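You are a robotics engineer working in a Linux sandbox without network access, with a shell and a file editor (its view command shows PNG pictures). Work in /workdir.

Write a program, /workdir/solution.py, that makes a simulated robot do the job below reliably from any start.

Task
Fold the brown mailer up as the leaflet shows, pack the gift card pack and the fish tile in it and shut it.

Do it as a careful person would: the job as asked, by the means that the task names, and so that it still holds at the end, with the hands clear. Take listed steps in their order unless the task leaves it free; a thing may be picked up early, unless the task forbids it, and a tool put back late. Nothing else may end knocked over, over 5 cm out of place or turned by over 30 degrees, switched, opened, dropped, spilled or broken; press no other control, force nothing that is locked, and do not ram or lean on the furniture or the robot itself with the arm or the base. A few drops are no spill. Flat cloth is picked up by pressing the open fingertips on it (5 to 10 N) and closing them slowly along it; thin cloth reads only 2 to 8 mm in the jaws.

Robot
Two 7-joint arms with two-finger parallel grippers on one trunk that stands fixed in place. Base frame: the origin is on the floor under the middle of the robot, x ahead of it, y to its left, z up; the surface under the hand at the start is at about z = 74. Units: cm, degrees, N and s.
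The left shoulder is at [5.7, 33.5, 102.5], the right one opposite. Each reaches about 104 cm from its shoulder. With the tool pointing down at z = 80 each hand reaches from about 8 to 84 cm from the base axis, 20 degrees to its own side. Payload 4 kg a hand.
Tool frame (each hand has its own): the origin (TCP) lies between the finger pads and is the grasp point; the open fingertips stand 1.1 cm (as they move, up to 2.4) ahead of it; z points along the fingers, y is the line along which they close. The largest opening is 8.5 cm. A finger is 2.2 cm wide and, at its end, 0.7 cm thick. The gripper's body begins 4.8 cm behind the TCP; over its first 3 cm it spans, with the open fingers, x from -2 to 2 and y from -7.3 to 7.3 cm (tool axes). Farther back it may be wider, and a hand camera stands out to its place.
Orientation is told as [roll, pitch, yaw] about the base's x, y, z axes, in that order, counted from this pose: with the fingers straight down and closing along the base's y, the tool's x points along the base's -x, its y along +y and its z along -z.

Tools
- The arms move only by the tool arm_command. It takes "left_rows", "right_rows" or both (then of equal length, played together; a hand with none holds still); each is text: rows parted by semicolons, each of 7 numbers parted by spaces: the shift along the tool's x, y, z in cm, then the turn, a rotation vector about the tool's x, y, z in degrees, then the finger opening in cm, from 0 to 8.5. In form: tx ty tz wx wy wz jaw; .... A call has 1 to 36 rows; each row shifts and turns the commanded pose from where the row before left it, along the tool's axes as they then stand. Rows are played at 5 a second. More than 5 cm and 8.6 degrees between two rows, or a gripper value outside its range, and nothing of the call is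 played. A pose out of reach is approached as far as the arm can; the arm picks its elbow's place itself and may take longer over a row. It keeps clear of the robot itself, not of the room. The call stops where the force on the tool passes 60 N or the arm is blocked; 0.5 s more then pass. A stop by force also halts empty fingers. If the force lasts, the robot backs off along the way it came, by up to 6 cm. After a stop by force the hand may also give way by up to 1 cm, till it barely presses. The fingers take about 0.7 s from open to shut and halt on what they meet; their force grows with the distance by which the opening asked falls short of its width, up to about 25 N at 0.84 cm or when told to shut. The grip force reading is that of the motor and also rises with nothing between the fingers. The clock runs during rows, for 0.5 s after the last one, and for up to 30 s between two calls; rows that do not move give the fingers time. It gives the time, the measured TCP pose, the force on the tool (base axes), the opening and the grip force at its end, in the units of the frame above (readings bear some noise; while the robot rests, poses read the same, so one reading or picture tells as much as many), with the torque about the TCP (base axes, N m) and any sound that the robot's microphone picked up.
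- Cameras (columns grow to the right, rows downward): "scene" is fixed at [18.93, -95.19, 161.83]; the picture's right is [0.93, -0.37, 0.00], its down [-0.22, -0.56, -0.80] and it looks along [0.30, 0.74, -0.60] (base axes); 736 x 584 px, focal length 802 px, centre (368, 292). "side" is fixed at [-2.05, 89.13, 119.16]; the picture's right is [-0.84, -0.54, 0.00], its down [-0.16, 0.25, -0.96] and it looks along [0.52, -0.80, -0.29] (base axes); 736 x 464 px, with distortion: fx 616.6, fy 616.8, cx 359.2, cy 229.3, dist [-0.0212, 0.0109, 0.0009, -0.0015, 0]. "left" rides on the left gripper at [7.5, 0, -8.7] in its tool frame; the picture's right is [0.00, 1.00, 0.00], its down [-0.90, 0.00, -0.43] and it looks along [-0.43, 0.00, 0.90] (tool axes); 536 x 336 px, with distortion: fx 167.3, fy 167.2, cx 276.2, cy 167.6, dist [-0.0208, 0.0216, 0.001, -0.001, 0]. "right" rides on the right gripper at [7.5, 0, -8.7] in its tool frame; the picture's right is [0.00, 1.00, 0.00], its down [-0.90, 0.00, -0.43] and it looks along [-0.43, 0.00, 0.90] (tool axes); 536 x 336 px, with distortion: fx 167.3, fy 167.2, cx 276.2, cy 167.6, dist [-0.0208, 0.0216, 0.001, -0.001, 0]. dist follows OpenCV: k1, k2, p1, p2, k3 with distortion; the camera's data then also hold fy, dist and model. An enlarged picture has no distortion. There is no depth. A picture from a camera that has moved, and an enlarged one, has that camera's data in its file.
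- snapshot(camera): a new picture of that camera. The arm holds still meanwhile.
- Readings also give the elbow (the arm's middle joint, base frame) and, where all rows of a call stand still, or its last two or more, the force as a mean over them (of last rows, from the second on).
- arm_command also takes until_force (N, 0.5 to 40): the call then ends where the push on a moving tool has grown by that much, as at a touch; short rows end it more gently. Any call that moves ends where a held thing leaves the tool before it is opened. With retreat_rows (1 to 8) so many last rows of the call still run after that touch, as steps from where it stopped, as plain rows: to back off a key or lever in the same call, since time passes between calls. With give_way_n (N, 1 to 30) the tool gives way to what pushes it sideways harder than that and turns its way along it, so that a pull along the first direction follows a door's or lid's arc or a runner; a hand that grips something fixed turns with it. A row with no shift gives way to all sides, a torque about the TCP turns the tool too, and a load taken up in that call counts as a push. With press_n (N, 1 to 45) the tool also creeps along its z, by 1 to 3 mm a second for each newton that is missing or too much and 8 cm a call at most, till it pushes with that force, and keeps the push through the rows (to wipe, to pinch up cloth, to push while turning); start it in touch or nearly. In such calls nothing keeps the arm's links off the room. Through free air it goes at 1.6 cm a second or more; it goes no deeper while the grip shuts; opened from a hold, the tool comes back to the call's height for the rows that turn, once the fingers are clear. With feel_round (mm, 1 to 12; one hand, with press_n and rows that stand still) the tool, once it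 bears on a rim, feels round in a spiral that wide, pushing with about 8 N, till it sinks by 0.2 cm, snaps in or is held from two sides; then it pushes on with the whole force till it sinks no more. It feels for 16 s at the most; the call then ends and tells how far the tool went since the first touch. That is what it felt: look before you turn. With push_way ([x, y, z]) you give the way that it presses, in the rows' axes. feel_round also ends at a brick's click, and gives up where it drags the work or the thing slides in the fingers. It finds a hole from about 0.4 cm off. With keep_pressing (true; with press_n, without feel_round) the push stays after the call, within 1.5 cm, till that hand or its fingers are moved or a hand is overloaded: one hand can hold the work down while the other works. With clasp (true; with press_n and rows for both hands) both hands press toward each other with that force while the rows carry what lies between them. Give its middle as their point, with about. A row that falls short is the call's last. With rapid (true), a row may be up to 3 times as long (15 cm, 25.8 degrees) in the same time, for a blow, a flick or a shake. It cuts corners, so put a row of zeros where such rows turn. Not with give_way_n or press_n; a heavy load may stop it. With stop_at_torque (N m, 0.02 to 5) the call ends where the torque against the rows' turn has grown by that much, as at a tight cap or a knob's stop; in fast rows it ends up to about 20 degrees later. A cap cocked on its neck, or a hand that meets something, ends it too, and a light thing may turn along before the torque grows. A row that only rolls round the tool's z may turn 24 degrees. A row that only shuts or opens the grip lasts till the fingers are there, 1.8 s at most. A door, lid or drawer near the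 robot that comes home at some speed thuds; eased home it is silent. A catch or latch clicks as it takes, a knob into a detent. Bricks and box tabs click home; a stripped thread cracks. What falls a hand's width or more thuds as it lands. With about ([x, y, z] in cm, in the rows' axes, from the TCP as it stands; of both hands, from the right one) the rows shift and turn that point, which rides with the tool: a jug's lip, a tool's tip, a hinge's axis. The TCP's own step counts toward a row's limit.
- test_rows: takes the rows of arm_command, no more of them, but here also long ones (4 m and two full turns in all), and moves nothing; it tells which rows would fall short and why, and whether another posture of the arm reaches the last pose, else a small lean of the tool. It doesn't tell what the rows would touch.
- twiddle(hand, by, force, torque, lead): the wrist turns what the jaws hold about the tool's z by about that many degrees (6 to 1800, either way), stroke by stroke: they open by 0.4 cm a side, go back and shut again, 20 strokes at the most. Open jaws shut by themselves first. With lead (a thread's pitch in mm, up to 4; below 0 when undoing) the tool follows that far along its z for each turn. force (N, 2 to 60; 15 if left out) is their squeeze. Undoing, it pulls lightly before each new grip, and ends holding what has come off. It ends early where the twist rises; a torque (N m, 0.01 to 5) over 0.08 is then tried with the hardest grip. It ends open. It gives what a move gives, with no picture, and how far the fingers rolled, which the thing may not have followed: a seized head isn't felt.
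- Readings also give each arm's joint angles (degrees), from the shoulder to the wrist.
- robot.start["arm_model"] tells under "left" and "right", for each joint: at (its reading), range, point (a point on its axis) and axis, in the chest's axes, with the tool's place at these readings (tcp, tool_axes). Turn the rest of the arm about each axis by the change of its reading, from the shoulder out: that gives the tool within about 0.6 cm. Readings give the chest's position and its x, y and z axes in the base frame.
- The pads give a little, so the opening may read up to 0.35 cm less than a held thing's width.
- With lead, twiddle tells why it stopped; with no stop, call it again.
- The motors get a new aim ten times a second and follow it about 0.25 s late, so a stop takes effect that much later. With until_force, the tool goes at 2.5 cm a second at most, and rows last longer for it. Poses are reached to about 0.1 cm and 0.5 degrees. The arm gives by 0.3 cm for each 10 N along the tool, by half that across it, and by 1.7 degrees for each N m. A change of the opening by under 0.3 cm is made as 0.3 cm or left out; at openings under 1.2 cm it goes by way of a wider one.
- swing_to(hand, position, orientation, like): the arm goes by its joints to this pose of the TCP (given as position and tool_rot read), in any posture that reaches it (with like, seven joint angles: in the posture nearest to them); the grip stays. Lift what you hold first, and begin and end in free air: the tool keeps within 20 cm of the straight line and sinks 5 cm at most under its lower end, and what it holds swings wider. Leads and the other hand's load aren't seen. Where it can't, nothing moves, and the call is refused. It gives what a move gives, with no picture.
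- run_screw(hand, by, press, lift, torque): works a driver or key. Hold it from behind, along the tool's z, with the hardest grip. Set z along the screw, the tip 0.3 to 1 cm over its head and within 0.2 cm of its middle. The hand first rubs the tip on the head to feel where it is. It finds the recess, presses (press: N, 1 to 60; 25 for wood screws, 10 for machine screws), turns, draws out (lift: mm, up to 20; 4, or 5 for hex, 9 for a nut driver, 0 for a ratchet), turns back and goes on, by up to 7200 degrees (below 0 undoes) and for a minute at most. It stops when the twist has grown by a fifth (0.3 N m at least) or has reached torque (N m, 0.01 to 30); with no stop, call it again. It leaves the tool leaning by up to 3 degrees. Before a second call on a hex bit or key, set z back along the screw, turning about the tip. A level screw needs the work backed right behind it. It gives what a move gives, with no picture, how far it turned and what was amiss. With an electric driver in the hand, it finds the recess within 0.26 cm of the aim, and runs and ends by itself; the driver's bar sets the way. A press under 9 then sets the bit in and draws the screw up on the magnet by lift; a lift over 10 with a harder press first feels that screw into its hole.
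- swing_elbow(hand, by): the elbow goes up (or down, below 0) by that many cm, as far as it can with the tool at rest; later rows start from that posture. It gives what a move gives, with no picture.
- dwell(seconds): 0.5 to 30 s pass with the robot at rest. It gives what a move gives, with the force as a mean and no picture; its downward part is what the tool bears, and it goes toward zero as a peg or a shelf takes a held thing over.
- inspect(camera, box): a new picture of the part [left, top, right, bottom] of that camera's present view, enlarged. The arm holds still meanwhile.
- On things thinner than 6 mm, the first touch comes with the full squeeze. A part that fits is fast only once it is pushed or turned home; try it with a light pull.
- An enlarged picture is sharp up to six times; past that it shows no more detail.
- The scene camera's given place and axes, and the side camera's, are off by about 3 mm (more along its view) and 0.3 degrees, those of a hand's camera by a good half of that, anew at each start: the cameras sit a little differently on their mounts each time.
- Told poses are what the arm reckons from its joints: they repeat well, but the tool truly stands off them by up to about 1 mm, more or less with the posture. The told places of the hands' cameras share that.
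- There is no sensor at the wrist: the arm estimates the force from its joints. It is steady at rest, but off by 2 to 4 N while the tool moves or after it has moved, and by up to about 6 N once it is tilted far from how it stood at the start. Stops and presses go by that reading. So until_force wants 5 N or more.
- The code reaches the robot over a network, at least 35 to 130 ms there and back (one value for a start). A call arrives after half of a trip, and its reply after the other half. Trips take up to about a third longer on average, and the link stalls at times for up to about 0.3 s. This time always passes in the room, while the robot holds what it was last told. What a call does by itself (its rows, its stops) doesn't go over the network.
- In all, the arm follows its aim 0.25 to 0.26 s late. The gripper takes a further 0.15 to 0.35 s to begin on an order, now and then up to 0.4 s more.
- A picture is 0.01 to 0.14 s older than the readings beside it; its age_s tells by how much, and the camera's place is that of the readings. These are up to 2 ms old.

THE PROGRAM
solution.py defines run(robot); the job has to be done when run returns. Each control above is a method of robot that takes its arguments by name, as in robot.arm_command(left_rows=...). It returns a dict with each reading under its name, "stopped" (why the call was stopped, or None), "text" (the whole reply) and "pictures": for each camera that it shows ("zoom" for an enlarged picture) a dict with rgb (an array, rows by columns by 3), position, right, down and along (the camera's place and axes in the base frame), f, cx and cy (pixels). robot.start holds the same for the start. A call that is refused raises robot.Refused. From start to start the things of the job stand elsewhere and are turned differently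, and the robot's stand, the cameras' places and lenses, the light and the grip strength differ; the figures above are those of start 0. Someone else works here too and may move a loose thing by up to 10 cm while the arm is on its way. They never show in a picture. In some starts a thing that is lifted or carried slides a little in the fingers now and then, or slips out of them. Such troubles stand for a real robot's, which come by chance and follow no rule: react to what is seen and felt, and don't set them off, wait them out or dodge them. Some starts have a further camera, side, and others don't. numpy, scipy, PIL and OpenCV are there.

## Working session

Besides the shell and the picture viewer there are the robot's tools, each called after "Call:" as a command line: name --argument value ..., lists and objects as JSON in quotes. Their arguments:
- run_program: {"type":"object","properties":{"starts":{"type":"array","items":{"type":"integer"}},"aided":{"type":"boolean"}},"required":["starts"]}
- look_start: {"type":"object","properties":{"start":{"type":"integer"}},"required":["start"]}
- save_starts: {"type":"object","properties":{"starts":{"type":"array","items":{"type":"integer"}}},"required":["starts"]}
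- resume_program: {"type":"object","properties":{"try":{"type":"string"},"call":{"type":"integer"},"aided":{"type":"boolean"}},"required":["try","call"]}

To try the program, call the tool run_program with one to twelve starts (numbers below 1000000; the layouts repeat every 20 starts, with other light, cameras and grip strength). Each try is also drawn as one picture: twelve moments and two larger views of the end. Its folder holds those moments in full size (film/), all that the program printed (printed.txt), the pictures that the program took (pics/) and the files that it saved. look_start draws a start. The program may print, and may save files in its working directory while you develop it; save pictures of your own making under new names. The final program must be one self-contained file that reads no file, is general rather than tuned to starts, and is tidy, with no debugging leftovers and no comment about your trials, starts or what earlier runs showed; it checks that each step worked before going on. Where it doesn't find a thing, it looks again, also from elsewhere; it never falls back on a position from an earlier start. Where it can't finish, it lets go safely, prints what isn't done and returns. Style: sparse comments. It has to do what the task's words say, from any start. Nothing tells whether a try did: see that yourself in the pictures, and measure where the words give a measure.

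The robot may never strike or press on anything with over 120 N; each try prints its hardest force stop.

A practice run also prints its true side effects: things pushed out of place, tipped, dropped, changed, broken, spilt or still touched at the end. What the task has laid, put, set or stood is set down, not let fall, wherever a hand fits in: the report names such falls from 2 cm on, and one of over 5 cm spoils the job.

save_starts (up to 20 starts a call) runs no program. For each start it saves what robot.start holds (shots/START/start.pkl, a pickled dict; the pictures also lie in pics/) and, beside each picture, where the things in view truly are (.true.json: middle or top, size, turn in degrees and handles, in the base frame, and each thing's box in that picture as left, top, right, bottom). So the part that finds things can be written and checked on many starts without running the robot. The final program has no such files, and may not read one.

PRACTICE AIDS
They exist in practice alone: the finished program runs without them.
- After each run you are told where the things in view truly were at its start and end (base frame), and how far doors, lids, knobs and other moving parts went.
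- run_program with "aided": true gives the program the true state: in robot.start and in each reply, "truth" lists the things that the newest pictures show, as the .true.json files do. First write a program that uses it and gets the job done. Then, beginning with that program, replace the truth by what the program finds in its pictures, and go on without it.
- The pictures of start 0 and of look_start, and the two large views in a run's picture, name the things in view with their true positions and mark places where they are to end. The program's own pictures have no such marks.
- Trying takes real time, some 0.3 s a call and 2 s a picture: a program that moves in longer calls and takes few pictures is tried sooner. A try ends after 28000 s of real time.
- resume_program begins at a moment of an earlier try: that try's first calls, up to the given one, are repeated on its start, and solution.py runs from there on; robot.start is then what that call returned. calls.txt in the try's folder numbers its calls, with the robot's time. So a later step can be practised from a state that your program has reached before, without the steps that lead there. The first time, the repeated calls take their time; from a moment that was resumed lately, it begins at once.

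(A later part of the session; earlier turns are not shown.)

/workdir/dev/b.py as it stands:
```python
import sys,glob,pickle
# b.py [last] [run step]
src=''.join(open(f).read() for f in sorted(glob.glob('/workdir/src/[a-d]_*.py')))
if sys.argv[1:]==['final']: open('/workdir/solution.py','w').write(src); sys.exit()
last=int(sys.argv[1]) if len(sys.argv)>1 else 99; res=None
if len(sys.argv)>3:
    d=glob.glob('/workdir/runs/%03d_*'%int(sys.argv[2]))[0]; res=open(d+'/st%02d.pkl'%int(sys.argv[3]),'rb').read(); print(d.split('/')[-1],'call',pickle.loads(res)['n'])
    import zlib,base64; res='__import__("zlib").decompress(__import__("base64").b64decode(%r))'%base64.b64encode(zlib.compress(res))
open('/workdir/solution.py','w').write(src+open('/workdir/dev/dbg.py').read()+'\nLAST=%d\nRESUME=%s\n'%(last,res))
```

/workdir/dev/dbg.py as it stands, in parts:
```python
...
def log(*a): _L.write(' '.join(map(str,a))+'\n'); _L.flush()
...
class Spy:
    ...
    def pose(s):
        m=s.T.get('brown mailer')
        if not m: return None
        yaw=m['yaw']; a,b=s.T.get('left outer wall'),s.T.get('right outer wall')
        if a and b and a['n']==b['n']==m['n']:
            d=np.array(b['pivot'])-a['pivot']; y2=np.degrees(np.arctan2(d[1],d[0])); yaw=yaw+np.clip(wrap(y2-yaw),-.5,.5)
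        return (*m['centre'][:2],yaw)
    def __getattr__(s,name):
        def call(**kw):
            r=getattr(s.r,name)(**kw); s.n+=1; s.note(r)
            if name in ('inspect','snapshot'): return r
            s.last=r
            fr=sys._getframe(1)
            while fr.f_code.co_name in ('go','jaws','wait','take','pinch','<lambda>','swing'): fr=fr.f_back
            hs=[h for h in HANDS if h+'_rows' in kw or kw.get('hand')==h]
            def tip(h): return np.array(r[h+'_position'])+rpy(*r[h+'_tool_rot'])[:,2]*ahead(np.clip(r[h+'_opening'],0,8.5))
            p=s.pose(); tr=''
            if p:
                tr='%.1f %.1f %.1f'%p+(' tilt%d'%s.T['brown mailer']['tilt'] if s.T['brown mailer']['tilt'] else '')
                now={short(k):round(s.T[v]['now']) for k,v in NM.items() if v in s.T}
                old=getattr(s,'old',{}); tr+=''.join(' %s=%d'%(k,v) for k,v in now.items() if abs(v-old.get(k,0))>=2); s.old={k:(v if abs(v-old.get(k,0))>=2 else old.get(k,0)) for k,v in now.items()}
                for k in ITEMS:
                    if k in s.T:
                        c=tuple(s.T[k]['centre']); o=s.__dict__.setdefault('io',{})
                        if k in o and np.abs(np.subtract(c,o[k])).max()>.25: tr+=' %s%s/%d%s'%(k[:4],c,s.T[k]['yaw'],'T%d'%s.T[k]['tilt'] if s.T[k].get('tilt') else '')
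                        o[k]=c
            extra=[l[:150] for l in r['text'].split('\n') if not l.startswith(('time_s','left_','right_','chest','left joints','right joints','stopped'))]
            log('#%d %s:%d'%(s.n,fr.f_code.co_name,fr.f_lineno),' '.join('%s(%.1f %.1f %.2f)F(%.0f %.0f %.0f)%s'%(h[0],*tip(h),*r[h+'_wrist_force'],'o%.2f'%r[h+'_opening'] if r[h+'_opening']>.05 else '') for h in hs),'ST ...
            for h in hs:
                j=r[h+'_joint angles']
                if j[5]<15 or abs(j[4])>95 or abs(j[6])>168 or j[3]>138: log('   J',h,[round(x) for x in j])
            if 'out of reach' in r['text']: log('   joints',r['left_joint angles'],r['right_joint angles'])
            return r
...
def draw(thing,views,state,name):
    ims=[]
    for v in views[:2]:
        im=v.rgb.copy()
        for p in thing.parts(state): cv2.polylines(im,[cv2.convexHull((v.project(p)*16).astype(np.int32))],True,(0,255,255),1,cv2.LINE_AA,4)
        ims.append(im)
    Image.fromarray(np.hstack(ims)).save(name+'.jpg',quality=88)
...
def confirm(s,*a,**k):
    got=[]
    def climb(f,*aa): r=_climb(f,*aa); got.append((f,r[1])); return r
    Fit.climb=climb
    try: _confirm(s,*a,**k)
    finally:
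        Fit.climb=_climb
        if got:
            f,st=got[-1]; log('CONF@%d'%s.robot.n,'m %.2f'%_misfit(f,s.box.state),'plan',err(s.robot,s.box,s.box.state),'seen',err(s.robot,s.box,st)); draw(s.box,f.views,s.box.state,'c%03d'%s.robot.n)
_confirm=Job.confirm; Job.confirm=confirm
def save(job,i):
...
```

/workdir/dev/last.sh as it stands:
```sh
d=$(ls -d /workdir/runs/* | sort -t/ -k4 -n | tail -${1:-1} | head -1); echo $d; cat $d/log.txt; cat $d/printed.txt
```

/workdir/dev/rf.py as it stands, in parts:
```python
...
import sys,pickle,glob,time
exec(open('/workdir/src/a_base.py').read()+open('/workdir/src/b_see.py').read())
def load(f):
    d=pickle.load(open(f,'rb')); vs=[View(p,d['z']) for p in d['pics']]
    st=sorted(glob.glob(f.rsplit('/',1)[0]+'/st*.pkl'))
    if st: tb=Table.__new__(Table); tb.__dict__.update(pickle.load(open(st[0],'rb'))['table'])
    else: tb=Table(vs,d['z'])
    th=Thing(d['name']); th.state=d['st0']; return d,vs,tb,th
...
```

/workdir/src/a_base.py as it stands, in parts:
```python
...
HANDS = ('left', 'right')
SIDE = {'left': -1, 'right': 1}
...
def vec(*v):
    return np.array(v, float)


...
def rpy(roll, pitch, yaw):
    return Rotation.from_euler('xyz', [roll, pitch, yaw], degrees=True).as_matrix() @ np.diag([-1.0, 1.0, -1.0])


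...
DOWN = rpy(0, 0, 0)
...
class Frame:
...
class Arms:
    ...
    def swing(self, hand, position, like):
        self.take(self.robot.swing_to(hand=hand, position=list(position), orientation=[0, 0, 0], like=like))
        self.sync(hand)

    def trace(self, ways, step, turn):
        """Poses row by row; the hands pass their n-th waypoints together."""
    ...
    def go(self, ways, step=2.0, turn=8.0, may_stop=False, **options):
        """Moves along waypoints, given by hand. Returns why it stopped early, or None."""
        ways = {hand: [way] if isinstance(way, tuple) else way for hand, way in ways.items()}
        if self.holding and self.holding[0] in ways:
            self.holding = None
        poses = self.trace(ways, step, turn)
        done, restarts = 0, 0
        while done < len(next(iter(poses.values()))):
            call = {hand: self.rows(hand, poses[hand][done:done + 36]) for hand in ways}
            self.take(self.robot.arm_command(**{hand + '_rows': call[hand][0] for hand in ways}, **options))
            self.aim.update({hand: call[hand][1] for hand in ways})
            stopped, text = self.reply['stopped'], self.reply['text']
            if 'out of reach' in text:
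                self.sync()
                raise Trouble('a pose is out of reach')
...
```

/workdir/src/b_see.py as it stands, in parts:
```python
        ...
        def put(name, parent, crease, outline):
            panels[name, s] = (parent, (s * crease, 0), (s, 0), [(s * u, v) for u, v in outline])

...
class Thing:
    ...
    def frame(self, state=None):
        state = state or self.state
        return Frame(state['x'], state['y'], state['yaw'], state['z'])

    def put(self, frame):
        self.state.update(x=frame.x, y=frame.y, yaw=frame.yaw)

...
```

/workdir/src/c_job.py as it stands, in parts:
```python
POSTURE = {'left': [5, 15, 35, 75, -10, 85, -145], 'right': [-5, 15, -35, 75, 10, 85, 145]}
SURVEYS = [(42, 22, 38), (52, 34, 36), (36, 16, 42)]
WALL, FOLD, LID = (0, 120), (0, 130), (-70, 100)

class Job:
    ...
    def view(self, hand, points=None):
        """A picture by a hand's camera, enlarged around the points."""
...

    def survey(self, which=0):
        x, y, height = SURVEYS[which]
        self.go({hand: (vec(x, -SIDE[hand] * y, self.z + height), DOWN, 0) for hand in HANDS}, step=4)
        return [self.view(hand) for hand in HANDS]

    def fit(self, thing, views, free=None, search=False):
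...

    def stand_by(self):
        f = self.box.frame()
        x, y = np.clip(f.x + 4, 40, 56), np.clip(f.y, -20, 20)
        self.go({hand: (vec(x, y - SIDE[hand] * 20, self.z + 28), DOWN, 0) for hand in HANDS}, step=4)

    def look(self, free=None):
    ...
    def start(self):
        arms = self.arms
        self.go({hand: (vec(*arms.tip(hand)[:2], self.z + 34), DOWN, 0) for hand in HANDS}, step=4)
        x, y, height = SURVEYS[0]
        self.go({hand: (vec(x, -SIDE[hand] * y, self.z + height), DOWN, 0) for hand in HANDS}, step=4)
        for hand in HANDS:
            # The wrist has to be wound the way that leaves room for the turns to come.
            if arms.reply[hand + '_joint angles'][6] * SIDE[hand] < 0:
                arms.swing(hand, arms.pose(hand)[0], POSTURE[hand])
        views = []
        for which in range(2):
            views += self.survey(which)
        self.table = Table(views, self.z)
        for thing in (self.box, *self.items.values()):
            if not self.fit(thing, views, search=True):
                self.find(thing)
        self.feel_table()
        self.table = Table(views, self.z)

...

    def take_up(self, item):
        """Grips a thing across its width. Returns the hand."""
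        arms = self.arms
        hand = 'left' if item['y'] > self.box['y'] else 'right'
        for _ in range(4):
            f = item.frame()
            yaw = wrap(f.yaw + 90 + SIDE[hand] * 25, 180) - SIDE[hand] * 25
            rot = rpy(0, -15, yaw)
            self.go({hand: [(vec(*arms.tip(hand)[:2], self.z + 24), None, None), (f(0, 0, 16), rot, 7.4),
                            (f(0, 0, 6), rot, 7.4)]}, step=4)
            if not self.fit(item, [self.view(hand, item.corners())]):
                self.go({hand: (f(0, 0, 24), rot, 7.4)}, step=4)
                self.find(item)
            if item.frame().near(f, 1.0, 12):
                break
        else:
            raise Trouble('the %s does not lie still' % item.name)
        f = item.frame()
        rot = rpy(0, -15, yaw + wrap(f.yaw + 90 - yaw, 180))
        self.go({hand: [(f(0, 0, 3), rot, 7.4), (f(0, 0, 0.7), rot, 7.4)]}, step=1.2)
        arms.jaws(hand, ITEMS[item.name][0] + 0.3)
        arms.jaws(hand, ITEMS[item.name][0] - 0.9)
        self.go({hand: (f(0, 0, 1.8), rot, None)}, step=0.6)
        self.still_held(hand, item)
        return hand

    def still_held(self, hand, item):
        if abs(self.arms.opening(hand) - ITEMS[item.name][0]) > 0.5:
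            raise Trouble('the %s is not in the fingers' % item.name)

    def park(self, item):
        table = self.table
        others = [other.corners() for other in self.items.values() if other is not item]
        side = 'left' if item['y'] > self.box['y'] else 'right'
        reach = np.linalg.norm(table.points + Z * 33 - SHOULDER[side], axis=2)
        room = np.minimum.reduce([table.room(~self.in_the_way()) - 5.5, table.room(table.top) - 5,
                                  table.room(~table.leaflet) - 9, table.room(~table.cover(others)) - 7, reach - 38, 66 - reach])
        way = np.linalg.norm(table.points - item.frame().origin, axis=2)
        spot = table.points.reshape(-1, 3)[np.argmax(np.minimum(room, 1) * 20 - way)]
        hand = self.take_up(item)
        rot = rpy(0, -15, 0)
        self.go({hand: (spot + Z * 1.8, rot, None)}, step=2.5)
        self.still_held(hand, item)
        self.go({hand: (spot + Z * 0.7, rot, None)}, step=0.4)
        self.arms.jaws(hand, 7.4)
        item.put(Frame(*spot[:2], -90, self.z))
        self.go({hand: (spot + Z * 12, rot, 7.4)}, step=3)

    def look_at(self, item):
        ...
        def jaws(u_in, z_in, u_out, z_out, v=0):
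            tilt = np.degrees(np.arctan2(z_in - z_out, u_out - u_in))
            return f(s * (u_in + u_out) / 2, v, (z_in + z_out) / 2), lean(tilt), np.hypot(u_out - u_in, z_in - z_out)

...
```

View /workdir/start0/pics/000_scene.png

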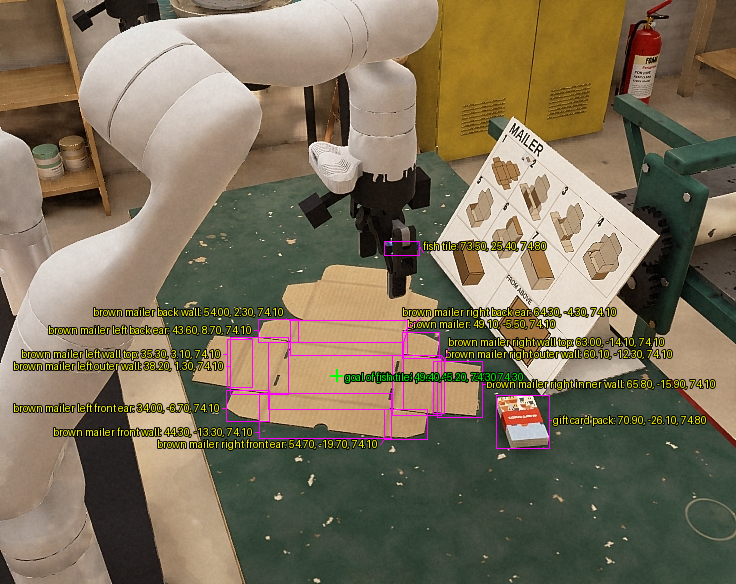

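```bash
cd /workdir; python3 - <<'E'
import re
p='src/c_job.py'; s=open(p).read()
s=s.replace("WALL, FOLD, LID = (0, 120), (0, 130), (-70, 100)","FOLD, LID = (0, 130), (-70, 100)")
s=s.replace("""    def stand_by(self):
        f = self.box.frame()
        x, y = np.clip(f.x + 4, 40, 56), np.clip(f.y, -20, 20)
        self.go({hand: (vec(x, y - SIDE[hand] * 20, self.z + 28), DOWN, 0) for hand in HANDS}, step=4)
""","""    def unwind(self):
        \"\"\"With the hands pointing down, winds each wrist the way that leaves room for the turns to come.\"\"\"
        for hand in HANDS:
            joints = self.arms.reply[hand + '_joint angles']
            if abs(joints[4]) > 90 or joints[5] < 0 or joints[6] * SIDE[hand] < 0:
                self.rise()
                self.arms.swing(hand, self.arms.pose(hand)[0], POSTURE[hand])

    def stand_by(self):
        f = self.box.frame()
        x, y = np.clip(f.x + 4, 40, 56), np.clip(f.y, -20, 20)
        ways = {hand: (vec(x, y - SIDE[hand] * 20, self.z + 28), DOWN, 0) for hand in HANDS}
        self.go(ways, step=4)
        self.unwind()
        self.go(ways, step=4)
""")
s=s.replace("""    def survey(self, which=0):
        x, y, height = SURVEYS[which]
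        self.go({hand: (vec(x, -SIDE[hand] * y, self.z + height), DOWN, 0) for hand in HANDS}, step=4)
        return [self.view(hand) for hand in HANDS]
""","""    def rise(self, which=0):
        x, y, height = SURVEYS[which]
        self.go({hand: (vec(x, -SIDE[hand] * y, self.z + height), DOWN, 0) for hand in HANDS}, step=4)

    def survey(self, which):
        self.rise(which)
        return [self.view(hand) for hand in HANDS]
""")
s=s.replace("""        x, y, height = SURVEYS[0]
        self.go({hand: (vec(x, -SIDE[hand] * y, self.z + height), DOWN, 0) for hand in HANDS}, step=4)
        for hand in HANDS:
            # The wrist has to be wound the way that leaves room for the turns to come.
            if arms.reply[hand + '_joint angles'][6] * SIDE[hand] < 0:
                arms.swing(hand, arms.pose(hand)[0], POSTURE[hand])
        views = []
        for which in range(2):
            views += self.survey(which)
""","""        self.rise()
        self.unwind()
        views = self.survey(0) + self.survey(1)
""")
s=s.replace("def take_up(self, item):","def take_up(self, item, pitch):").replace("rot = rpy(0, -15, yaw)","rot = rpy(0, pitch, yaw)").replace("rot = rpy(0, -15, yaw + wrap","rot = rpy(0, pitch, yaw + wrap")
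s=s.replace("""        hand = self.take_up(item)
        rot = rpy(0, -15, 0)
        self.go({hand: (spot + Z * 1.8, rot, None)}, step=2.5)
        self.still_held(hand, item)
        self.go({hand: (spot + Z * 0.7, rot, None)}, step=0.4)
        self.arms.jaws(hand, 7.4)
        item.put(Frame(*spot[:2], -90, self.z))
        self.go({hand: (spot + Z * 12, rot, 7.4)}, step=3)
""","""        hand = self.take_up(item, 0)
        self.go({hand: (spot + Z * 1.8, DOWN, None)}, step=2.5)
        self.still_held(hand, item)
        self.go({hand: (spot + Z * 0.7, DOWN, None)}, step=0.4)
        self.arms.jaws(hand, 7.4)
        item.put(Frame(*spot[:2], -90, self.z))
        self.go({hand: (spot + Z * 12, DOWN, 7.4)}, step=3)
""")
s=s.replace("        hand = self.take_up(item)\n        f, s","        hand = self.take_up(item, -15)\n        f, s")
open(p,'w').write(s)
p='src/a_base.py'; s=open(p).read()
s=s.replace("""        poses = self.trace(ways, step, turn)
""","""        poses = self.trace(ways, step, turn)
""")
open(p,'w').write(s)
p='dev/dbg.py'; s=open(p).read()
s=s.replace("if j[5]<15 or abs(j[4])>95 or abs(j[6])>168 or j[3]>138: log('   J',h,[round(x) for x in j])","if j[5]<12 or abs(j[6])>170 or j[3]>140: log('   J',h,[round(x) for x in j])")
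s=s.replace("""draw(s.box,f.views,s.box.state,'c%03d'%s.robot.n)""","""draw(s.box,f.views,s.box.state,'c%03d'%s.robot.n)
            pickle.dump(dict(st=dict(s.box.state),pics=[v.pic for v in f.views],T=s.robot.T,pose=s.robot.pose(),z=s.z),open('c%03d.pkl'%s.robot.n,'wb'))""")
open(p,'w').write(s)
E
cat > dev/sum.sh <<'E'
#!/bin/sh
# short summary of the last k runs
for d in $(ls -d /workdir/runs/* | sort -t/ -k4 -n | tail -${1:-1}); do echo == $d; grep -E "^(STEP|PRINT|ABORT|DONE|FIT.*BAD|Trace|  File|[A-Za-z]*Error)|STOP stopped in row [0-9]+ \(.* hand\): the force on the tool (pass|exce)|out of reach" $d/log.txt | cut -c1-${2:-150} | awk '/^STEP/{s=s" "$2"@"$(NF-1);next}{if(s)print "S"s; s=""; print}END{if(s)print "S"s}'; done
E
python3 dev/b.py
```

```text
(no output)
```

Call:
run_program --starts '[101]' --aided true

```text
start 101: the program ran to its end; ended at 303 s after 168 calls; force stops 0; side effects: none; picture: runs/062_start101/film.png
truly, at the start (base frame, cm): brown mailer middle [53.7, 7.3, 74.1], turned 152.0 degrees; gift card pack middle [38.4, -29.2, 74.8], turned 17.0 degrees; brown mailer inside top [53.5, 7.0, 74.3], turned 152.0 degrees; fish tile middle [49.3, 32.7, 74.8], turned -170.0 degrees; brown mailer right front ear middle [47.1, 21.0, 74.1], turned to -0.0 degrees (shut 90.0, open 0.0); brown mailer left lid wing middle [55.0, -14.0, 74.1], turned to 0.0 degrees (shut 90.0, open 0.0); brown mailer front wall middle [58.0, 15.5, 74.1], turned to 0.0 degrees (shut 90.0, open 0.0); brown mailer tuck flap middle [41.3, -16.5, 74.1], turned to -0.0 degrees (shut 90.0, open 0.0); brown mailer lid middle [45.3, -8.9, 74.1], turned to -0.0 degrees (shut 90.0, open 0.0); brown mailer left back ear middle [60.4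, -6.4, 74.1], turned to 0.0 degrees (shut 90.0, open 0.0); brown mailer right outer wall middle [42.3, 13.3, 74.1], turned to 0.0 degrees (shut 90.0, open 0.0); brown mailer right wall top middle [39.3, 14.9, 74.1], turned to 0.0 degrees (shut 90.0, open 0.0); brown mailer back wall middle [49.5, -0.8, 74.1], turned to -0.0 degrees (shut 90.0, open 0.0); brown mailer right inner wall middle [36.3, 16.4, 74.1], turned to 0.0 degrees (shut 90.0, open 0.0); brown mailer left front ear middle [68.8, 9.7, 74.1], turned to -0.0 degrees (shut 90.0, open 0.0); brown mailer right lid wing middle [35.5, -3.9, 74.1], turned to 0.0 degrees (shut 90.0, open 0.0)
truly, at the end (base frame, cm): brown mailer middle [46.1, -0.1, 74.1], turned -90.0 degrees; gift card pack middle [43.9, -39.6, 74.8], turned 90.0 degrees; brown mailer inside top [46.5, -0.2, 74.3], turned -90.0 degrees; fish tile middle [49.3, 32.7, 74.8], turned -170.0 degrees; brown mailer right lid wing middle [57.2, -11.2, 85.0], turned to 0.4 degrees (shut 90.0, open 0.0); brown mailer left lid wing middle [57.3, 10.8, 85.0], turned to 0.5 degrees (shut 90.0, open 0.0); brown mailer tuck flap middle [61.4, -0.2, 92.3], turned to 22.5 degrees (shut 90.0, open 0.0); brown mailer lid middle [57.2, -0.2, 84.9], turned to -24.0 degrees (shut 90.0, open 0.0); brown mailer right back ear middle [53.5, -12.3, 76.9], turned to -13.5 degrees (shut 90.0, open 0.0); brown mailer left back ear middle [53.6, 12.0, 76.9], turned to -13.5 degrees (shut 90.0, open 0.0); brown mailer left front ear middle [39.4, 12.1, 77.0], turned to -5.9 degrees (shut 90.0, open 0.0); brown mailer left inner wall middle [46.2, 19.5, 74.2], turned to -0.0 degrees (shut 90.0, open 0.0); brown mailer right front ear middle [39.3, -12.3, 77.0], turned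 to -5.9 degrees (shut 90.0, open 0.0); brown mailer right inner wall middle [46.0, -19.8, 74.2], turned to -0.0 degrees (shut 90.0, open 0.0); brown mailer left wall top middle [46.2, 16.1, 74.2], turned to -0.0 degrees (shut 90.0, open 0.0); brown mailer right wall top middle [46.1, -16.4, 74.2], turned to -0.0 degrees (shut 90.0, open 0.0)
truly, parts that move: brown mailer right front ear turns from 90 (shut) to 0 (open) degrees: -0 at the start, -18.3 to 0.2 on the way, -5.9 at the end; brown mailer left lid wing turns from 90 (shut) to 0 (open) degrees: 0 at the start, 0 to 0.5 on the way, 0.5 at the end; brown mailer front wall turns from 90 (shut) to 0 (open) degrees: 0 at the start, 0 to 144.5 on the way, 84 at the end; brown mailer tuck flap turns from 90 (shut) to 0 (open) degrees: -0 at the start, -0 to 89.8 on the way, 22.5 at the end; brown mailer lid turns from 90 (shut) to 0 (open) degrees: -0 at the start, -49 to 7.4 on the way, -24 at the end; brown mailer left back ear turns from 90 (shut) to 0 (open) degrees: 0 at the start, -30.8 to 0.3 on the way, -13.5 at the end; brown mailer right outer wall turns from 90 (shut) to 0 (open) degrees: 0 at the start, 0 to 0.1 on the way, 0.1 at the end; brown mailer right wall top turns from 90 (shut) to 0 (open) degrees: 0 at the start, 0 to 0 on the way, -0 at the end
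the left ears: a pose is out of reach
the left ears: a pose is out of reach
the left ears: a pose is out of reach
the left ears: a pose is out of reach
```

```bash
cd /workdir; sh dev/last.sh | cut -c1-250 | sed -n '/STEP 2/,$p' | head -60
```

```text
STEP 2 the back wall call 75 t=147
#76 fold_back:883 l(52.1 -8.7 81.91)F(4 1 -0) r(65.0 -11.1 81.83)F(1 1 2)o4.51   | 38.1 -6.2 -100.0
CONF@78 m 0.04 plan err 0.25 -0.13 -0.0 seen err -8.55 -4.63 23.0
#79 hold_down:235 l(52.1 -8.7 75.72)F(2 3 -0)   | 38.1 -6.2 -100.0
#80 hold_down:237 l(52.2 -8.8 74.92)F(-6 7 23)   | 38.1 -6.2 -100.2
#81 bear:231 l(52.2 -8.8 74.91)F(-8 9 30)   | 38.1 -6.2 -100.2
#82 bear:231 l(52.2 -8.8 74.91)F(-9 9 33)   | 38.1 -6.2 -100.2
#83 turn_up:832 r(66.2 -11.4 75.71)F(0 4 1)o4.51   | 38.1 -6.2 -100.2
#84 turn_up:833 r(66.2 -11.4 74.26)F(1 2 3)o4.51   | 38.1 -6.2 -100.2
#85 turn_up:834 r(65.0 -11.2 74.48)F(14 2 -0)o4.68   | 38.1 -6.2 -100.2 tuck=2
#86 turn_up:836 r(63.1 -10.9 78.37)F(11 -1 7)o4.68   | 38.1 -6.2 -100.2 tuck=49
#87 turn_up:837    | 38.1 -6.2 -100.2
#88 turn_up:838 r(65.9 -11.4 75.20)F(0 1 1)o4.51   | 38.1 -6.2 -100.2 tuck=24
#89 turn_up:839 r(62.2 -10.8 76.11)F(2 -2 1)o0.64   | 38.2 -6.2 -100.2 tuck=85
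#90 turn_up:840 r(62.2 -10.8 76.11)F(2 -1 1)o0.64   | 38.2 -6.2 -100.2
#91 turn_up:841 r(62.0 -10.8 76.10)F(-3 -2 2)o0.28   | 38.2 -6.2 -100.2 tuck=89
#92 fold_back:888 l(38.1 -6.2 85.99)F(2 1 -0)   | 38.4 -6.2 -100.2
#93 hold_down:235 l(38.1 -6.2 75.73)F(0 1 -0)   | 38.4 -6.2 -100.0
#94 hold_down:237 l(38.1 -6.2 74.72)F(-4 6 28)   | 38.4 -6.3 -100.0
#95 bear:231 l(38.1 -6.2 74.71)F(-5 7 32)   | 38.4 -6.3 -100.0
#96 fold_back:890 r(39.1 -6.7 93.43)F(2 -1 0)o0.28   | 38.4 -6.3 -100.0 back=100 lid=7 tuck=3
#97 fold_back:891    | 38.4 -6.3 -100.0
#98 fold_back:892 r(51.9 -8.9 92.52)F(1 2 1)o0.28   | 38.4 -6.3 -99.9 back=63 lid=3 tuck=24
#99 fold_back:893 r(52.0 -8.9 97.87)F(1 2 1)o3.00   | 38.4 -6.3 -99.9 back=49 lid=1
#100 fold_back:894 r(47.2 -8.0 77.87)F(-1 1 2)   | 38.4 -6.3 -99.9 back=70
#101 fold_back:897 r(41.7 -7.1 77.59)F(10 -2 9)   | 38.4 -6.3 -99.9 back=131 lid=-23 tuck=22
#102 fold_back:904 r(41.4 -7.1 77.31)F(10 -3 13)   | 38.4 -6.3 -99.9 back=137 lid=-32 beL=-3 beR=-3
#103 fold_back:904 r(41.1 -7.1 77.01)F(9 -4 20)   | 38.4 -6.3 -99.9 back=142 lid=-41 beL=-14 beR=-14
#104 fold_back:904 r(41.0 -7.0 76.86)F(9 -2 21)   | 38.4 -6.3 -99.9 back=145 lid=-45 beL=-22 beR=-22
#105 fold_back:905    | 38.4 -6.3 -99.9 back=148 lid=-49 beL=-31 beR=-31
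#106 fold_back:906 r(45.6 -7.8 78.42)F(-2 2 1)   | 38.4 -6.3 -99.9 back=92 lid=-24 beL=-14 beR=-14
#107 fold_back:908 r(45.1 -32.2 77.51)F(0 2 1)   | 38.4 -6.3 -99.9 back=81
#108 fold_back:909 l(40.2 15.8 95.88)F(0 1 -1) r(35.9 -32.5 96.02)F(0 1 0)   | 38.4 -6.3 -100.0
#109 stand_by:622 l(42.4 13.8 101.95)F(0 1 -1) r(42.4 -26.4 101.95)F(-1 1 0)   | 38.4 -6.3 -100.0
#110 stand_by:624 l(42.4 13.8 101.91)F(0 1 -0) r(42.4 -26.4 102.02)F(-1 2 0)   | 38.4 -6.3 -100.0
FIT@112 mailer ok m 0.03 (38.6 -6.3 -99.8) err 0.25 -0.03 0.2 back=77/81 lid=-19/-24 tuck=25/22
STEP 3 the left ears call 112 t=228
#113 bring_to:929 l(46.0 30.1 101.82)F(1 -1 1)   | 38.4 -6.3 -100.0
#114 by_front_wall:920 r(30.9 -12.8 83.09)F(0 3 -1)o3.00   | 38.4 -6.3 -100.0
CONF@116 m 0.06 plan err 0.25 -0.03 0.2 seen err 0.55 -0.83 1.3
#117 by_front_wall:922 r(31.8 -10.5 76.52)F(1 1 1)o0.64   | 39.0 -6.3 -98.5
   J right [3, 34, -30, 139, -3, -2, 57]
#118 by_front_wall:923 r(31.8 -10.5 76.54)F(1 1 1)o0.28   | 38.7 -6.4 -99.7 front=90 back=79
   J right [3, 34, -30, 139, -3, -2, 57]
#119 by_front_wall:924 r(39.9 -5.4 76.49)F(-1 1 2)o0.28   | 46.1 -0.2 -90.0
#120 bring_to:930 r(40.1 -22.2 93.98)F(-1 3 -0)   | 46.1 -0.1 -90.0 front=84 back=77
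#121 stand_by:622 l(50.0 20.1 101.86)F(2 1 0) r(50.1 -20.1 102.01)F(1 2 2)   | 46.1 -0.1 -90.0
#122 stand_by:624 l(50.0 20.2 101.88)F(2 1 1) r(50.1 -20.1 102.01)F(1 2 2)   | 46.1 -0.1 -90.0
FIT@124 mailer ok m 0.05 (46.5 -0.2 -90.0) err 0.37 -0.12 0.0 feL=0/-6 beL=0/-14 lid=-24/-24 tuck=25/22
#125 fold_ears:936 l(45.5 21.3 94.78)F(2 1 2)  ['left hand out of reach, approached as far as the arm can: row 8 (row 8: joint 6, 7 at its end (1 is at the shoulder); short by 1.0 cm and 7.0 degrees)'] | 46.1 -0.1 -90.0
   J left [47, 60, 102, 99, -64, 118, -175]
   joints [46.8, 60.2, 102.5, 98.9, -64.5, 117.5, -175.2] [-17.2, 31.1, -57.0, 79.3, 26.1, 83.2, 141.2]
PRINT the left ears: a pose is out of reach
#126 withdraw:1123 l(45.5 21.3 94.96)F(1 -0 2)o3.00   | 46.1 -0.1 -90.0
   J left [47, 60, 102, 99, -64, 118, -175]
#127 withdraw:1123 r(50.1 -20.1 102.20)F(1 3 3)o3.00   | 46.1 -0.1 -90.0
#128 withdraw:1123 l(45.5 21.7 95.73)F(0 1 -1)o3.00  ['left hand out of reach, approached as far as the arm can: row 1 (row 1: joint 6, 7 at its end (1 is at the shoulder); short by 1.0 cm and 0.0 degrees)'] | 46.1 -0.1 -90.0
   J left [46, 59, 103, 98, -64, 118, -175]
   joints [46.5, 59.2, 102.9, 98.0, -63.6, 117.8, -175.2] [-17.2, 31.0, -57.0, 79.2, 26.1, 83.5, 141.2]
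#129 withdraw:1123 r(50.1 -20.2 111.16)F(1 1 2)o3.00   | 46.1 -0.1 -90.0
```

```bash
cd /workdir; ls dev; grep -n "" runs/062_start101/calls.txt | sed -n '120,127p' | cut -c1-400; sed -n 1,60p dev/s3.py
```

```text
b.py
cstat.py
dbg.py
e1.py
e2.py
e3.py
e4.py
e5.py
e6.py
geom.py
last.sh
lib0.py
mk.sh
mont.py
over.py
rect.py
rf.py
s1.py
s2.py
s3.py
s4.py
s5.py
s6.py
s7.py
see.sh
sum.sh
top.py
vt.py
120:120 244.1 s arm_command
121:121 247.1 s arm_command
122:122 247.8 s arm_command
123:123 247.9 s inspect
124:124 248.0 s inspect
125:125 250.3 s arm_command
126:126 251.5 s arm_command
127:127 252.8 s arm_command
def ang(b,k,d): return b.T[k]['now'] if k in b.T else d
def hands(s): return ('right','left') if s>0 else ('left','right')
def carry(b,x,y,yaw):
    f=Frame(b); U,V,Z=f.R.T; th=ang(b,'front wall',83)
    def at(f,r): c,s=cs(th); return f(2.5,-6.15-r*c,.15+r*s)
    def D(f): return lean(f,0,th-90,f.R[:,1])
    b.go(right=[(at(f,12),D(f),3.5),(at(f,2.2),D(f),3.5),(at(f,2.2),D(f),.7)],left=(A(45,25,95),rpy(0,0,0),0),step=2); b.go(right=(None,None,0))
    f0=f; W=[]
    for t in np.linspace(0,1,6)[1:]:
        f=Frame(c=f0.c*(1-t)+t*A(x,y,0),yaw=f0.yaw*(1-t)+t*yaw); W.append((at(f,2.2),D(f),0))
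    b.go(right=W); b.go(right=[(None,None,3),(at(f,12),None,3)]); b.angles()
def hold(b,s,f):
    w,h=hands(s); V=f.R[:,1]
    H=lean(f,-s*15,0,-f.R[:,0]+V*s); hp=(-s*4,0)
    b.go(**{h:[(f(-s*12,-2,16),H,0),(f(*hp,9),H,0),(f(*hp,1.8),H,0)],w:[(f(s*22,-6,16),lean(f,s*20,0,V*s),0)]},step=3)
    b.go(**{h:(f(*hp,-.6),H,0)},step=.5); b.angles()
def unhold(b,s,f):
    w,h=hands(s)
    b.go(**{h:[(f(-s*5,0,9),None,0),(f(-s*18,-2,16),None,0)],w:[(b.tip(w)+A(0,0,1),None,None)]},step=3); b.angles()
def ears(b,s,f,top=143,which=((-1,'front wall'),(1,'back wall')),a0=-35):
    U,V,Z=f.R.T
    w,h=hands(s); R=lean(f,s*35,0,V*s)
    for e,wall in which:
        th=88; z=3.2
        v0=e*(6.15+z/np.tan(np.radians(th)))
        def at(a,r=4.2,off=.8):
            c,sn=cs(a); return f(s*(9.5+r*c+off*sn),v0-e*(r*sn-off*c),z)
        b.go(**{w:[(f(s*20,v0+e*(2-a0*.07),z+1),R,0),(at(a0,6.5),R,0),(at(a0),R,0)]},step=2)
        b.go(**{w:[(at(a),R,0) for a in np.linspace(a0,top,20)]},tag='e'); b.angles()
        wait(b,5)
        b.go(**{w:[(at(a),R,0) for a in np.linspace(top,60,5)]+[(f(s*20,e*2,z+1),R,0)]}); b.angles()
def flap(b,s,f):
    U,V,Z=f.R.T; w,h=hands(s); J=5; O=s*U
    def D(a): return lean(f,s*a,0,-U)
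    def at(th,r,off=.15):
        c,n=cs(th); return f(s*(16.3+r*c+off*n),0,.15+r*n-off*c)
    b.go(**{w:[(f(s*22,0,9),D(7),J),pad(f(s*23.5,0,2),D(7),J,O)]},step=3)
    b.go(**{w:pad(f(s*23.5,0,-.15),D(7),J,O)},step=.5)
    b.go(**{w:pad(f(s*(22.45-1.1),0,-.1),D(7),J,O)},step=.25); b.angles()
    b.go(**{w:[pad(at(a,5.0-.003*a),D(7),J,O) for a in np.arange(3,55,3)]},tag='54'); b.angles()
    b.go(**{w:[pad(at(a,r),D(d),J,O) for a,r,d in ((62,4.6,12),(70,4.6,14),(80,4.4,12))]},tag='80'); b.angles()
    wait(b,3)
    b.go(**{w:[pad(f(s*19,0,5),D(12),J,O),pad(f(s*24,0,9),D(12),J,O),(f(s*26,0,8),D(30),0)]}); b.angles()

def raise_(b,s,f,th0=85):
    U,V,Z=f.R.T; w,h=hands(s); O=s*U
    def D(a): return lean(f,s*a,0,-U)
    def P(u,z): return f(s*u,0,z)
    def at(ph,d=1.5): c,n=cs(ph); return P(9.83+6.79*c,.15+6.79*n+d)
    b.bear(h,26,b.holder[2])
    for a0,a1 in ((10,30),(30,60),(60,91)):
        b.go(**{w:[(at(a),D(0),0) for a in np.linspace(a0,a1,6)]},tag='r%d'%a1); b.angles()
    wait(b,3)
    b.go(**{w:[(None,None,3),(P(11,15.5),None,3),(P(25,17),D(20),0)]}); b.angles()

def grab(b,h,f,th=87):
    s=1 if h=='right' else -1; V=f.R[:,1]
    def at(f,r,th=th): c,n=cs(th); return f(s*(4.2+r*.36),-6.15-r*c,.15+r*n)
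    def D(f): return lean(f,s*20,0,f.R[:,1]*s)
    b.go(**{h:[(at(f,14),D(f),3),(at(f,2.2),D(f),3),(at(f,2.2,90),D(f),.7)]},step=2); b.go(**{h:(None,None,0)},tag='grab')
```

```bash
cd /workdir; sh dev/last.sh | cut -c1-230 | sed -n '/^#130/,$p' | head -30; ls runs/062_start101 | head -50; python3 - <<'E'
import pickle
d=pickle.load(open('/workdir/shots/101/start.pkl','rb'))
m=d['arm_model']; 
for h in m:
    print(h,{k:v for k,v in m[h].items() if k!='joints'} if isinstance(m[h],dict) else m[h])
    if isinstance(m[h],dict) and 'joints' in m[h]:
        for j in m[h]['joints']: print('  ',j)
E
```

```text
#130 withdraw:1123 l(45.4 31.7 99.94)F(2 -0 -0)o3.00   | 46.1 -0.1 -90.0
   J left [33, 47, 93, 91, -52, 113, -172]
#131 withdraw:1123 r(50.1 -30.2 99.93)F(0 0 1)o3.00   | 46.1 -0.1 -90.0
#132 stand_by:622 l(50.5 19.8 101.95)F(0 1 -0) r(50.5 -20.2 101.90)F(1 2 2)   | 46.1 -0.1 -90.0
#133 stand_by:624 l(50.4 19.8 101.98)F(1 1 -1) r(50.5 -20.3 101.91)F(1 2 2)   | 46.1 -0.1 -90.0
FIT@135 mailer ok m 0.04 (46.4 -0.2 -90.0) err 0.32 -0.12 0.0 feL=0/-6 beL=0/-14 lid=-24/-24 tuck=24/22
#136 fold_ears:936 l(45.9 21.0 95.27)F(4 1 1)  ['left hand out of reach, approached as far as the arm can: row 7 (row 7: joint 6, 7 at its end (1 is at the shoulder); short by 0.4 cm and 3.0 degrees)'] | 46.1 -0.1 -90.0
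   J left [48, 60, 103, 97, -64, 118, -176]
   joints [47.6, 60.0, 102.6, 96.9, -64.2, 117.5, -175.5] [-16.8, 31.6, -55.9, 78.2, 25.5, 83.7, 142.2]
PRINT the left ears: a pose is out of reach
#137 withdraw:1123 l(45.9 21.0 95.45)F(3 1 0)o3.00   | 46.1 -0.1 -90.0
   J left [48, 60, 103, 97, -64, 118, -176]
#138 withdraw:1123 r(50.5 -20.3 102.10)F(1 1 -0)o3.00   | 46.1 -0.1 -90.0
#139 withdraw:1123 l(45.9 21.4 96.24)F(2 1 -1)o3.00  ['left hand out of reach, approached as far as the arm can: row 1 (row 1: joint 6, 7 at its end (1 is at the shoulder); short by 1.0 cm and 0.0 degrees)'] | 46.1 -0.1 -90.0
   J left [47, 59, 103, 96, -63, 118, -175]
   joints [47.4, 58.9, 103.0, 96.1, -63.4, 117.7, -175.3] [-16.8, 31.5, -55.9, 78.0, 25.5, 83.9, 142.3]
#140 withdraw:1123 r(50.5 -20.3 111.18)F(1 2 1)o3.00   | 46.1 -0.1 -90.0
#141 withdraw:1123 l(45.9 31.4 99.92)F(2 -1 -1)o3.00   | 46.1 -0.1 -90.0
   J left [34, 47, 92, 90, -52, 112, -172]
#142 withdraw:1123 r(50.5 -30.3 99.95)F(0 2 2)o3.00   | 46.1 -0.1 -90.0
#143 stand_by:622 l(50.4 19.8 101.94)F(0 2 -0) r(50.4 -20.2 101.94)F(-0 1 1)   | 46.1 -0.1 -90.0
#144 stand_by:624 l(50.4 19.8 101.94)F(0 1 -0) r(50.4 -20.2 101.95)F(-0 1 1)   | 46.1 -0.1 -90.0
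FIT@146 mailer ok m 0.04 (46.4 -0.2 -90.0) err 0.32 -0.12 0.0 feL=0/-6 beL=0/-14 lid=-24/-24 tuck=24/22
#147 fold_ears:936 l(45.9 21.0 95.23)F(2 1 -1)  ['left hand out of reach, approached as far as the arm can: row 7 (row 7: joint 6, 7 at its end (1 is at the shoulder); short by 0.4 cm and 3.0 degrees)'] | 46.1 -0.1 -90.0
   J left [48, 60, 102, 97, -64, 117, -175]
   joints [47.6, 60.0, 102.5, 96.8, -64.1, 117.4, -175.4] [-16.1, 31.0, -54.9, 78.5, 25.2, 83.3, 142.0]
PRINT the left ears: a pose is out of reach
#148 withdraw:1123 l(45.9 21.0 95.41)F(2 1 -1)o3.00   | 46.1 -0.1 -90.0
   J left [48, 60, 102, 97, -64, 117, -176]
#149 withdraw:1123 r(50.5 -20.2 102.17)F(1 2 -0)o3.00   | 46.1 -0.1 -90.0
c032.jpg
c032.pkl
c042.jpg
c042.pkl
c053.jpg
c053.pkl
c078.jpg
c078.pkl
c116.jpg
c116.pkl
calls.txt
f010.jpg
f010_fish.pkl
f010_gift.pkl
f010_mail.pkl
f017.jpg
f017_mail.pkl
f019.jpg
f019_gift.pkl
f028.jpg
f028_gift.pkl
f039.jpg
f039_mail.pkl
f050.jpg
f050_mail.pkl
f075.jpg
f075_mail.pkl
f112.jpg
f112_mail.pkl
f124.jpg
f124_mail.pkl
f135.jpg
f135_mail.pkl
f146.jpg
f146_mail.pkl
f157.jpg
f157_mail.pkl
f168.jpg
f168_mail.pkl
film
film.png
log.txt
pics
printed.txt
solution.py
st00.pkl
st01.pkl
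st02.pkl
st03.pkl
table.png
left {'at': [-25.07, 38.96, -58.03, 82.21, 33.08, 77.01, 145.39], 'range': [[-175.0, 175.0], [-126.0, 126.0], [-175.0, 175.0], [2.0, 145.0], [-175.0, 175.0], [-117.0, 117.0], [-175.0, 175.0]], 'point': [[6.0, 33.0, -12.84], [5.77, 33.49, 0.0], [17.48, 39.67, 16.36], [29.23, 44.79, 33.06], [45.72, 32.79, 28.72], [54.22, 26.93, 26.34], [54.2, 26.88, 9.6]], 'axis': [[0.0, 0.0, -1.0], [-0.4238, 0.9058, 0.0], [0.5695, 0.2664, 0.7776], [0.3732, 0.7591, -0.5334], [0.8028, -0.5524, -0.2244], [0.5665, 0.8241, -0.0019], [-0.0008, -0.0018, -1.0]], 'slides': [False, False, False, False, False, False, False], 'tcp': [54.18, 26.86, -4.61], 'tool_axes': [[-1.0, -0.0018, 0.0008], [-0.0018, 1.0, -0.0018], [-0.0008, -0.0018, -1.0]]}
right {'at': [-9.6, 32.23, -46.08, 82.48, 23.42, 75.09, 141.96], 'range': [[-175.0, 175.0], [-126.0, 126.0], [-175.0, 175.0], [2.0, 145.0], [-175.0, 175.0], [-117.0, 117.0], [-175.0, 175.0]], 'point': [[6.0, -33.0, -12.84], [5.91, -33.53, 0.0], [16.87, -36.03, 17.8], [27.62, -37.4, 35.84], [43.18, -24.49, 30.75], [51.24, -18.17, 28.03], [51.24, -18.14, 11.29]], 'axis': [[0.0, 0.0, 1.0], [0.1668, 0.986, 0.0], [-0.5258, 0.0889, -0.8459], [-0.4851, 0.7856, 0.3842], [-0.7615, -0.5955, 0.2561], [-0.616, 0.7877, 0.0], [-0.0011, -0.0008, 1.0]], 'slides': [False, False, False, False, False, False, False], 'tcp': [51.26, -18.13, -2.92], 'tool_axes': [[-1.0, 0.0002, -0.0011], [0.0002, 1.0, 0.0008], [0.0011, 0.0008, -1.0]]}
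```

```bash
cd /workdir; python3 - <<'E'
import pickle,numpy as np
for s in list(range(0,20,3))+list(range(100,120)):
    try: d=pickle.load(open('/workdir/shots/%d/start.pkl'%s,'rb'))
    except Exception as e: continue
    m=d['arm_model']
    print(s,*[(h[0],m[h]['axis'][0][2],round(m[h]['axis'][6][2]),[round(x) for x in m[h]['at']],[round(x) for x in m[h]['point'][3]],[round(x) for x in m[h]['tcp'][:2]]) for h in m])
E
```

```text
0 ('l', -1.0, -1, [-32, 6, 10, 99, -1, 75, -138], [9, 36, 42], [33, 55]) ('r', 1.0, 1, [-23, 31, -64, 79, 28, 86, 141], [25, -42, 36], [50, -22])
3 ('l', -1.0, -1, [4, 34, -34, 77, 19, 75, 142], [29, 32, 35], [53, 13]) ('r', 1.0, 1, [-19, 33, -57, 84, 28, 78, 140], [27, -41, 36], [50, -21])
6 ('l', -1.0, -1, [-9, 23, -33, 84, 13, 77, 155], [22, 36, 39], [49, 23]) ('r', 1.0, 1, [-25, 31, -59, 89, 27, 75, 143], [25, -43, 36], [49, -24])
9 ('l', -1.0, -1, [33, 25, 65, 84, -22, 85, -148], [22, 24, 38], [49, 40]) ('r', 1.0, 1, [-13, 24, 25, 80, -10, 78, -142], [23, -37, 38], [48, -56])
12 ('l', -1.0, -1, [5, 19, -30, 84, 9, 79, 144], [19, 32, 40], [44, 14]) ('r', 1.0, 1, [-27, 35, -55, 84, 29, 76, 150], [27, -45, 35], [53, -29])
15 ('l', -1.0, -1, [-28, 36, -53, 82, 29, 76, 154], [27, 45, 34], [54, 31]) ('r', 1.0, 1, [-44, 45, -81, 91, 45, 83, 140], [26, -54, 30], [50, -34])
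18 ('l', -1.0, -1, [-18, 24, 27, 77, -11, 82, -136], [22, 39, 38], [45, 60]) ('r', 1.0, 1, [-51, 35, -90, 90, 35, 90, 141], [20, -52, 35], [44, -32])
100 ('l', -1.0, -1, [-1, 17, -36, 84, 10, 82, 145], [18, 34, 40], [43, 15]) ('r', 1.0, 1, [-31, 32, -72, 81, 30, 88, 141], [24, -45, 36], [48, -25])
101 ('l', -1.0, -1, [-25, 39, -58, 82, 33, 77, 145], [29, 45, 33], [54, 27]) ('r', 1.0, 1, [-10, 32, -46, 82, 23, 75, 142], [28, -37, 36], [51, -18])
102 ('l', -1.0, -1, [-2, 20, -22, 82, 8, 79, 160], [20, 34, 40], [49, 23]) ('r', 1.0, 1, [-2, 20, -40, 85, 13, 80, 141], [20, -34, 40], [44, -14])
103 ('l', -1.0, -1, [-4, 31, -37, 82, 19, 73, 145], [27, 35, 36], [52, 17]) ('r', 1.0, 1, [-28, 36, -57, 86, 30, 75, 147], [27, -45, 35], [52, -28])
104 ('l', -1.0, -1, [-2, 33, -42, 75, 22, 80, 141], [29, 34, 36], [52, 14]) ('r', 1.0, 1, [-9, 18, -44, 88, 13, 79, 144], [18, -36, 40], [43, -17])
105 ('l', -1.0, -1, [-13, 28, -42, 89, 20, 70, 148], [25, 38, 37], [50, 22]) ('r', 1.0, 1, [-14, 32, -50, 84, 25, 76, 142], [27, -39, 36], [51, -19])
106 ('l', -1.0, -1, [-7, 28, -38, 82, 17, 76, 148], [25, 36, 37], [51, 19]) ('r', 1.0, 1, [-23, 32, -63, 81, 28, 84, 141], [26, -42, 36], [50, -22])
107 ('l', -1.0, -1, [17, 22, -22, 76, 8, 84, 141], [21, 29, 39], [45, 9]) ('r', 1.0, 1, [29, 26, 51, 86, -20, 78, -156], [23, -24, 38], [51, -36])
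108 ('l', -1.0, -1, [-31, 44, -74, 87, 43, 81, 134], [30, 49, 31], [52, 26]) ('r', 1.0, 1, [6, 21, -34, 81, 12, 81, 140], [21, -32, 39], [44, -12])
109 ('l', -1.0, -1, [22, 39, 65, 78, -35, 84, -140], [31, 23, 32], [56, 43]) ('r', 1.0, 1, [27, 27, -14, 79, 6, 74, 139], [23, -25, 38], [46, -5])
110 ('l', -1.0, -1, [23, 35, 65, 76, -31, 88, -141], [29, 24, 34], [54, 43]) ('r', 1.0, 1, [35, 16, -9, 86, 3, 78, 136], [16, -27, 41], [37, -5])
111 ('l', -1.0, -1, [-12, 26, -41, 81, 17, 80, 150], [23, 37, 38], [50, 21]) ('r', 1.0, 1, [-29, 40, -60, 80, 34, 80, 149], [29, -46, 33], [55, -30])
112 ('l', -1.0, -1, [-19, 40, -47, 75, 29, 78, 152], [31, 42, 33], [58, 28]) ('r', 1.0, 1, [-17, 30, -52, 82, 24, 80, 144], [25, -40, 37], [50, -21])
113 ('l', -1.0, -1, [-47, 31, -79, 92, 30, 83, 145], [19, 49, 37], [45, 31]) ('r', 1.0, 1, [22, 28, -20, 81, 10, 73, 137], [24, -26, 37], [46, -5])
114 ('l', -1.0, -1, [30, 23, 62, 93, -20, 76, -145], [21, 25, 39], [46, 42]) ('r', 1.0, 1, [7, 28, 51, 76, -21, 86, -138], [26, -31, 37], [50, -52])
115 ('l', -1.0, -1, [-39, 26, -67, 91, 24, 80, 150], [19, 45, 38], [46, 29]) ('r', 1.0, 1, [29, 24, 43, 94, -18, 69, -162], [22, -25, 38], [50, -34])
116 ('l', -1.0, -1, [-28, 42, -73, 90, 41, 79, 130], [30, 47, 32], [49, 23]) ('r', 1.0, 1, [-13, 32, -50, 81, 25, 78, 142], [27, -39, 36], [51, -19])
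117 ('l', -1.0, -1, [6, 32, -30, 74, 16, 77, 144], [28, 31, 36], [53, 13]) ('r', 1.0, 1, [-27, 31, -65, 83, 28, 83, 142], [24, -44, 36], [49, -24])
118 ('l', -1.0, -1, [9, 34, -31, 69, 17, 81, 142], [29, 30, 35], [53, 11]) ('r', 1.0, 1, [-42, 37, -83, 89, 36, 87, 137], [24, -50, 34], [46, -28])
119 ('l', -1.0, -1, [-7, 21, -27, 86, 10, 75, 159], [21, 35, 39], [49, 24]) ('r', 1.0, 1, [-26, 32, -65, 84, 30, 82, 140], [26, -43, 36], [49, -23])
```

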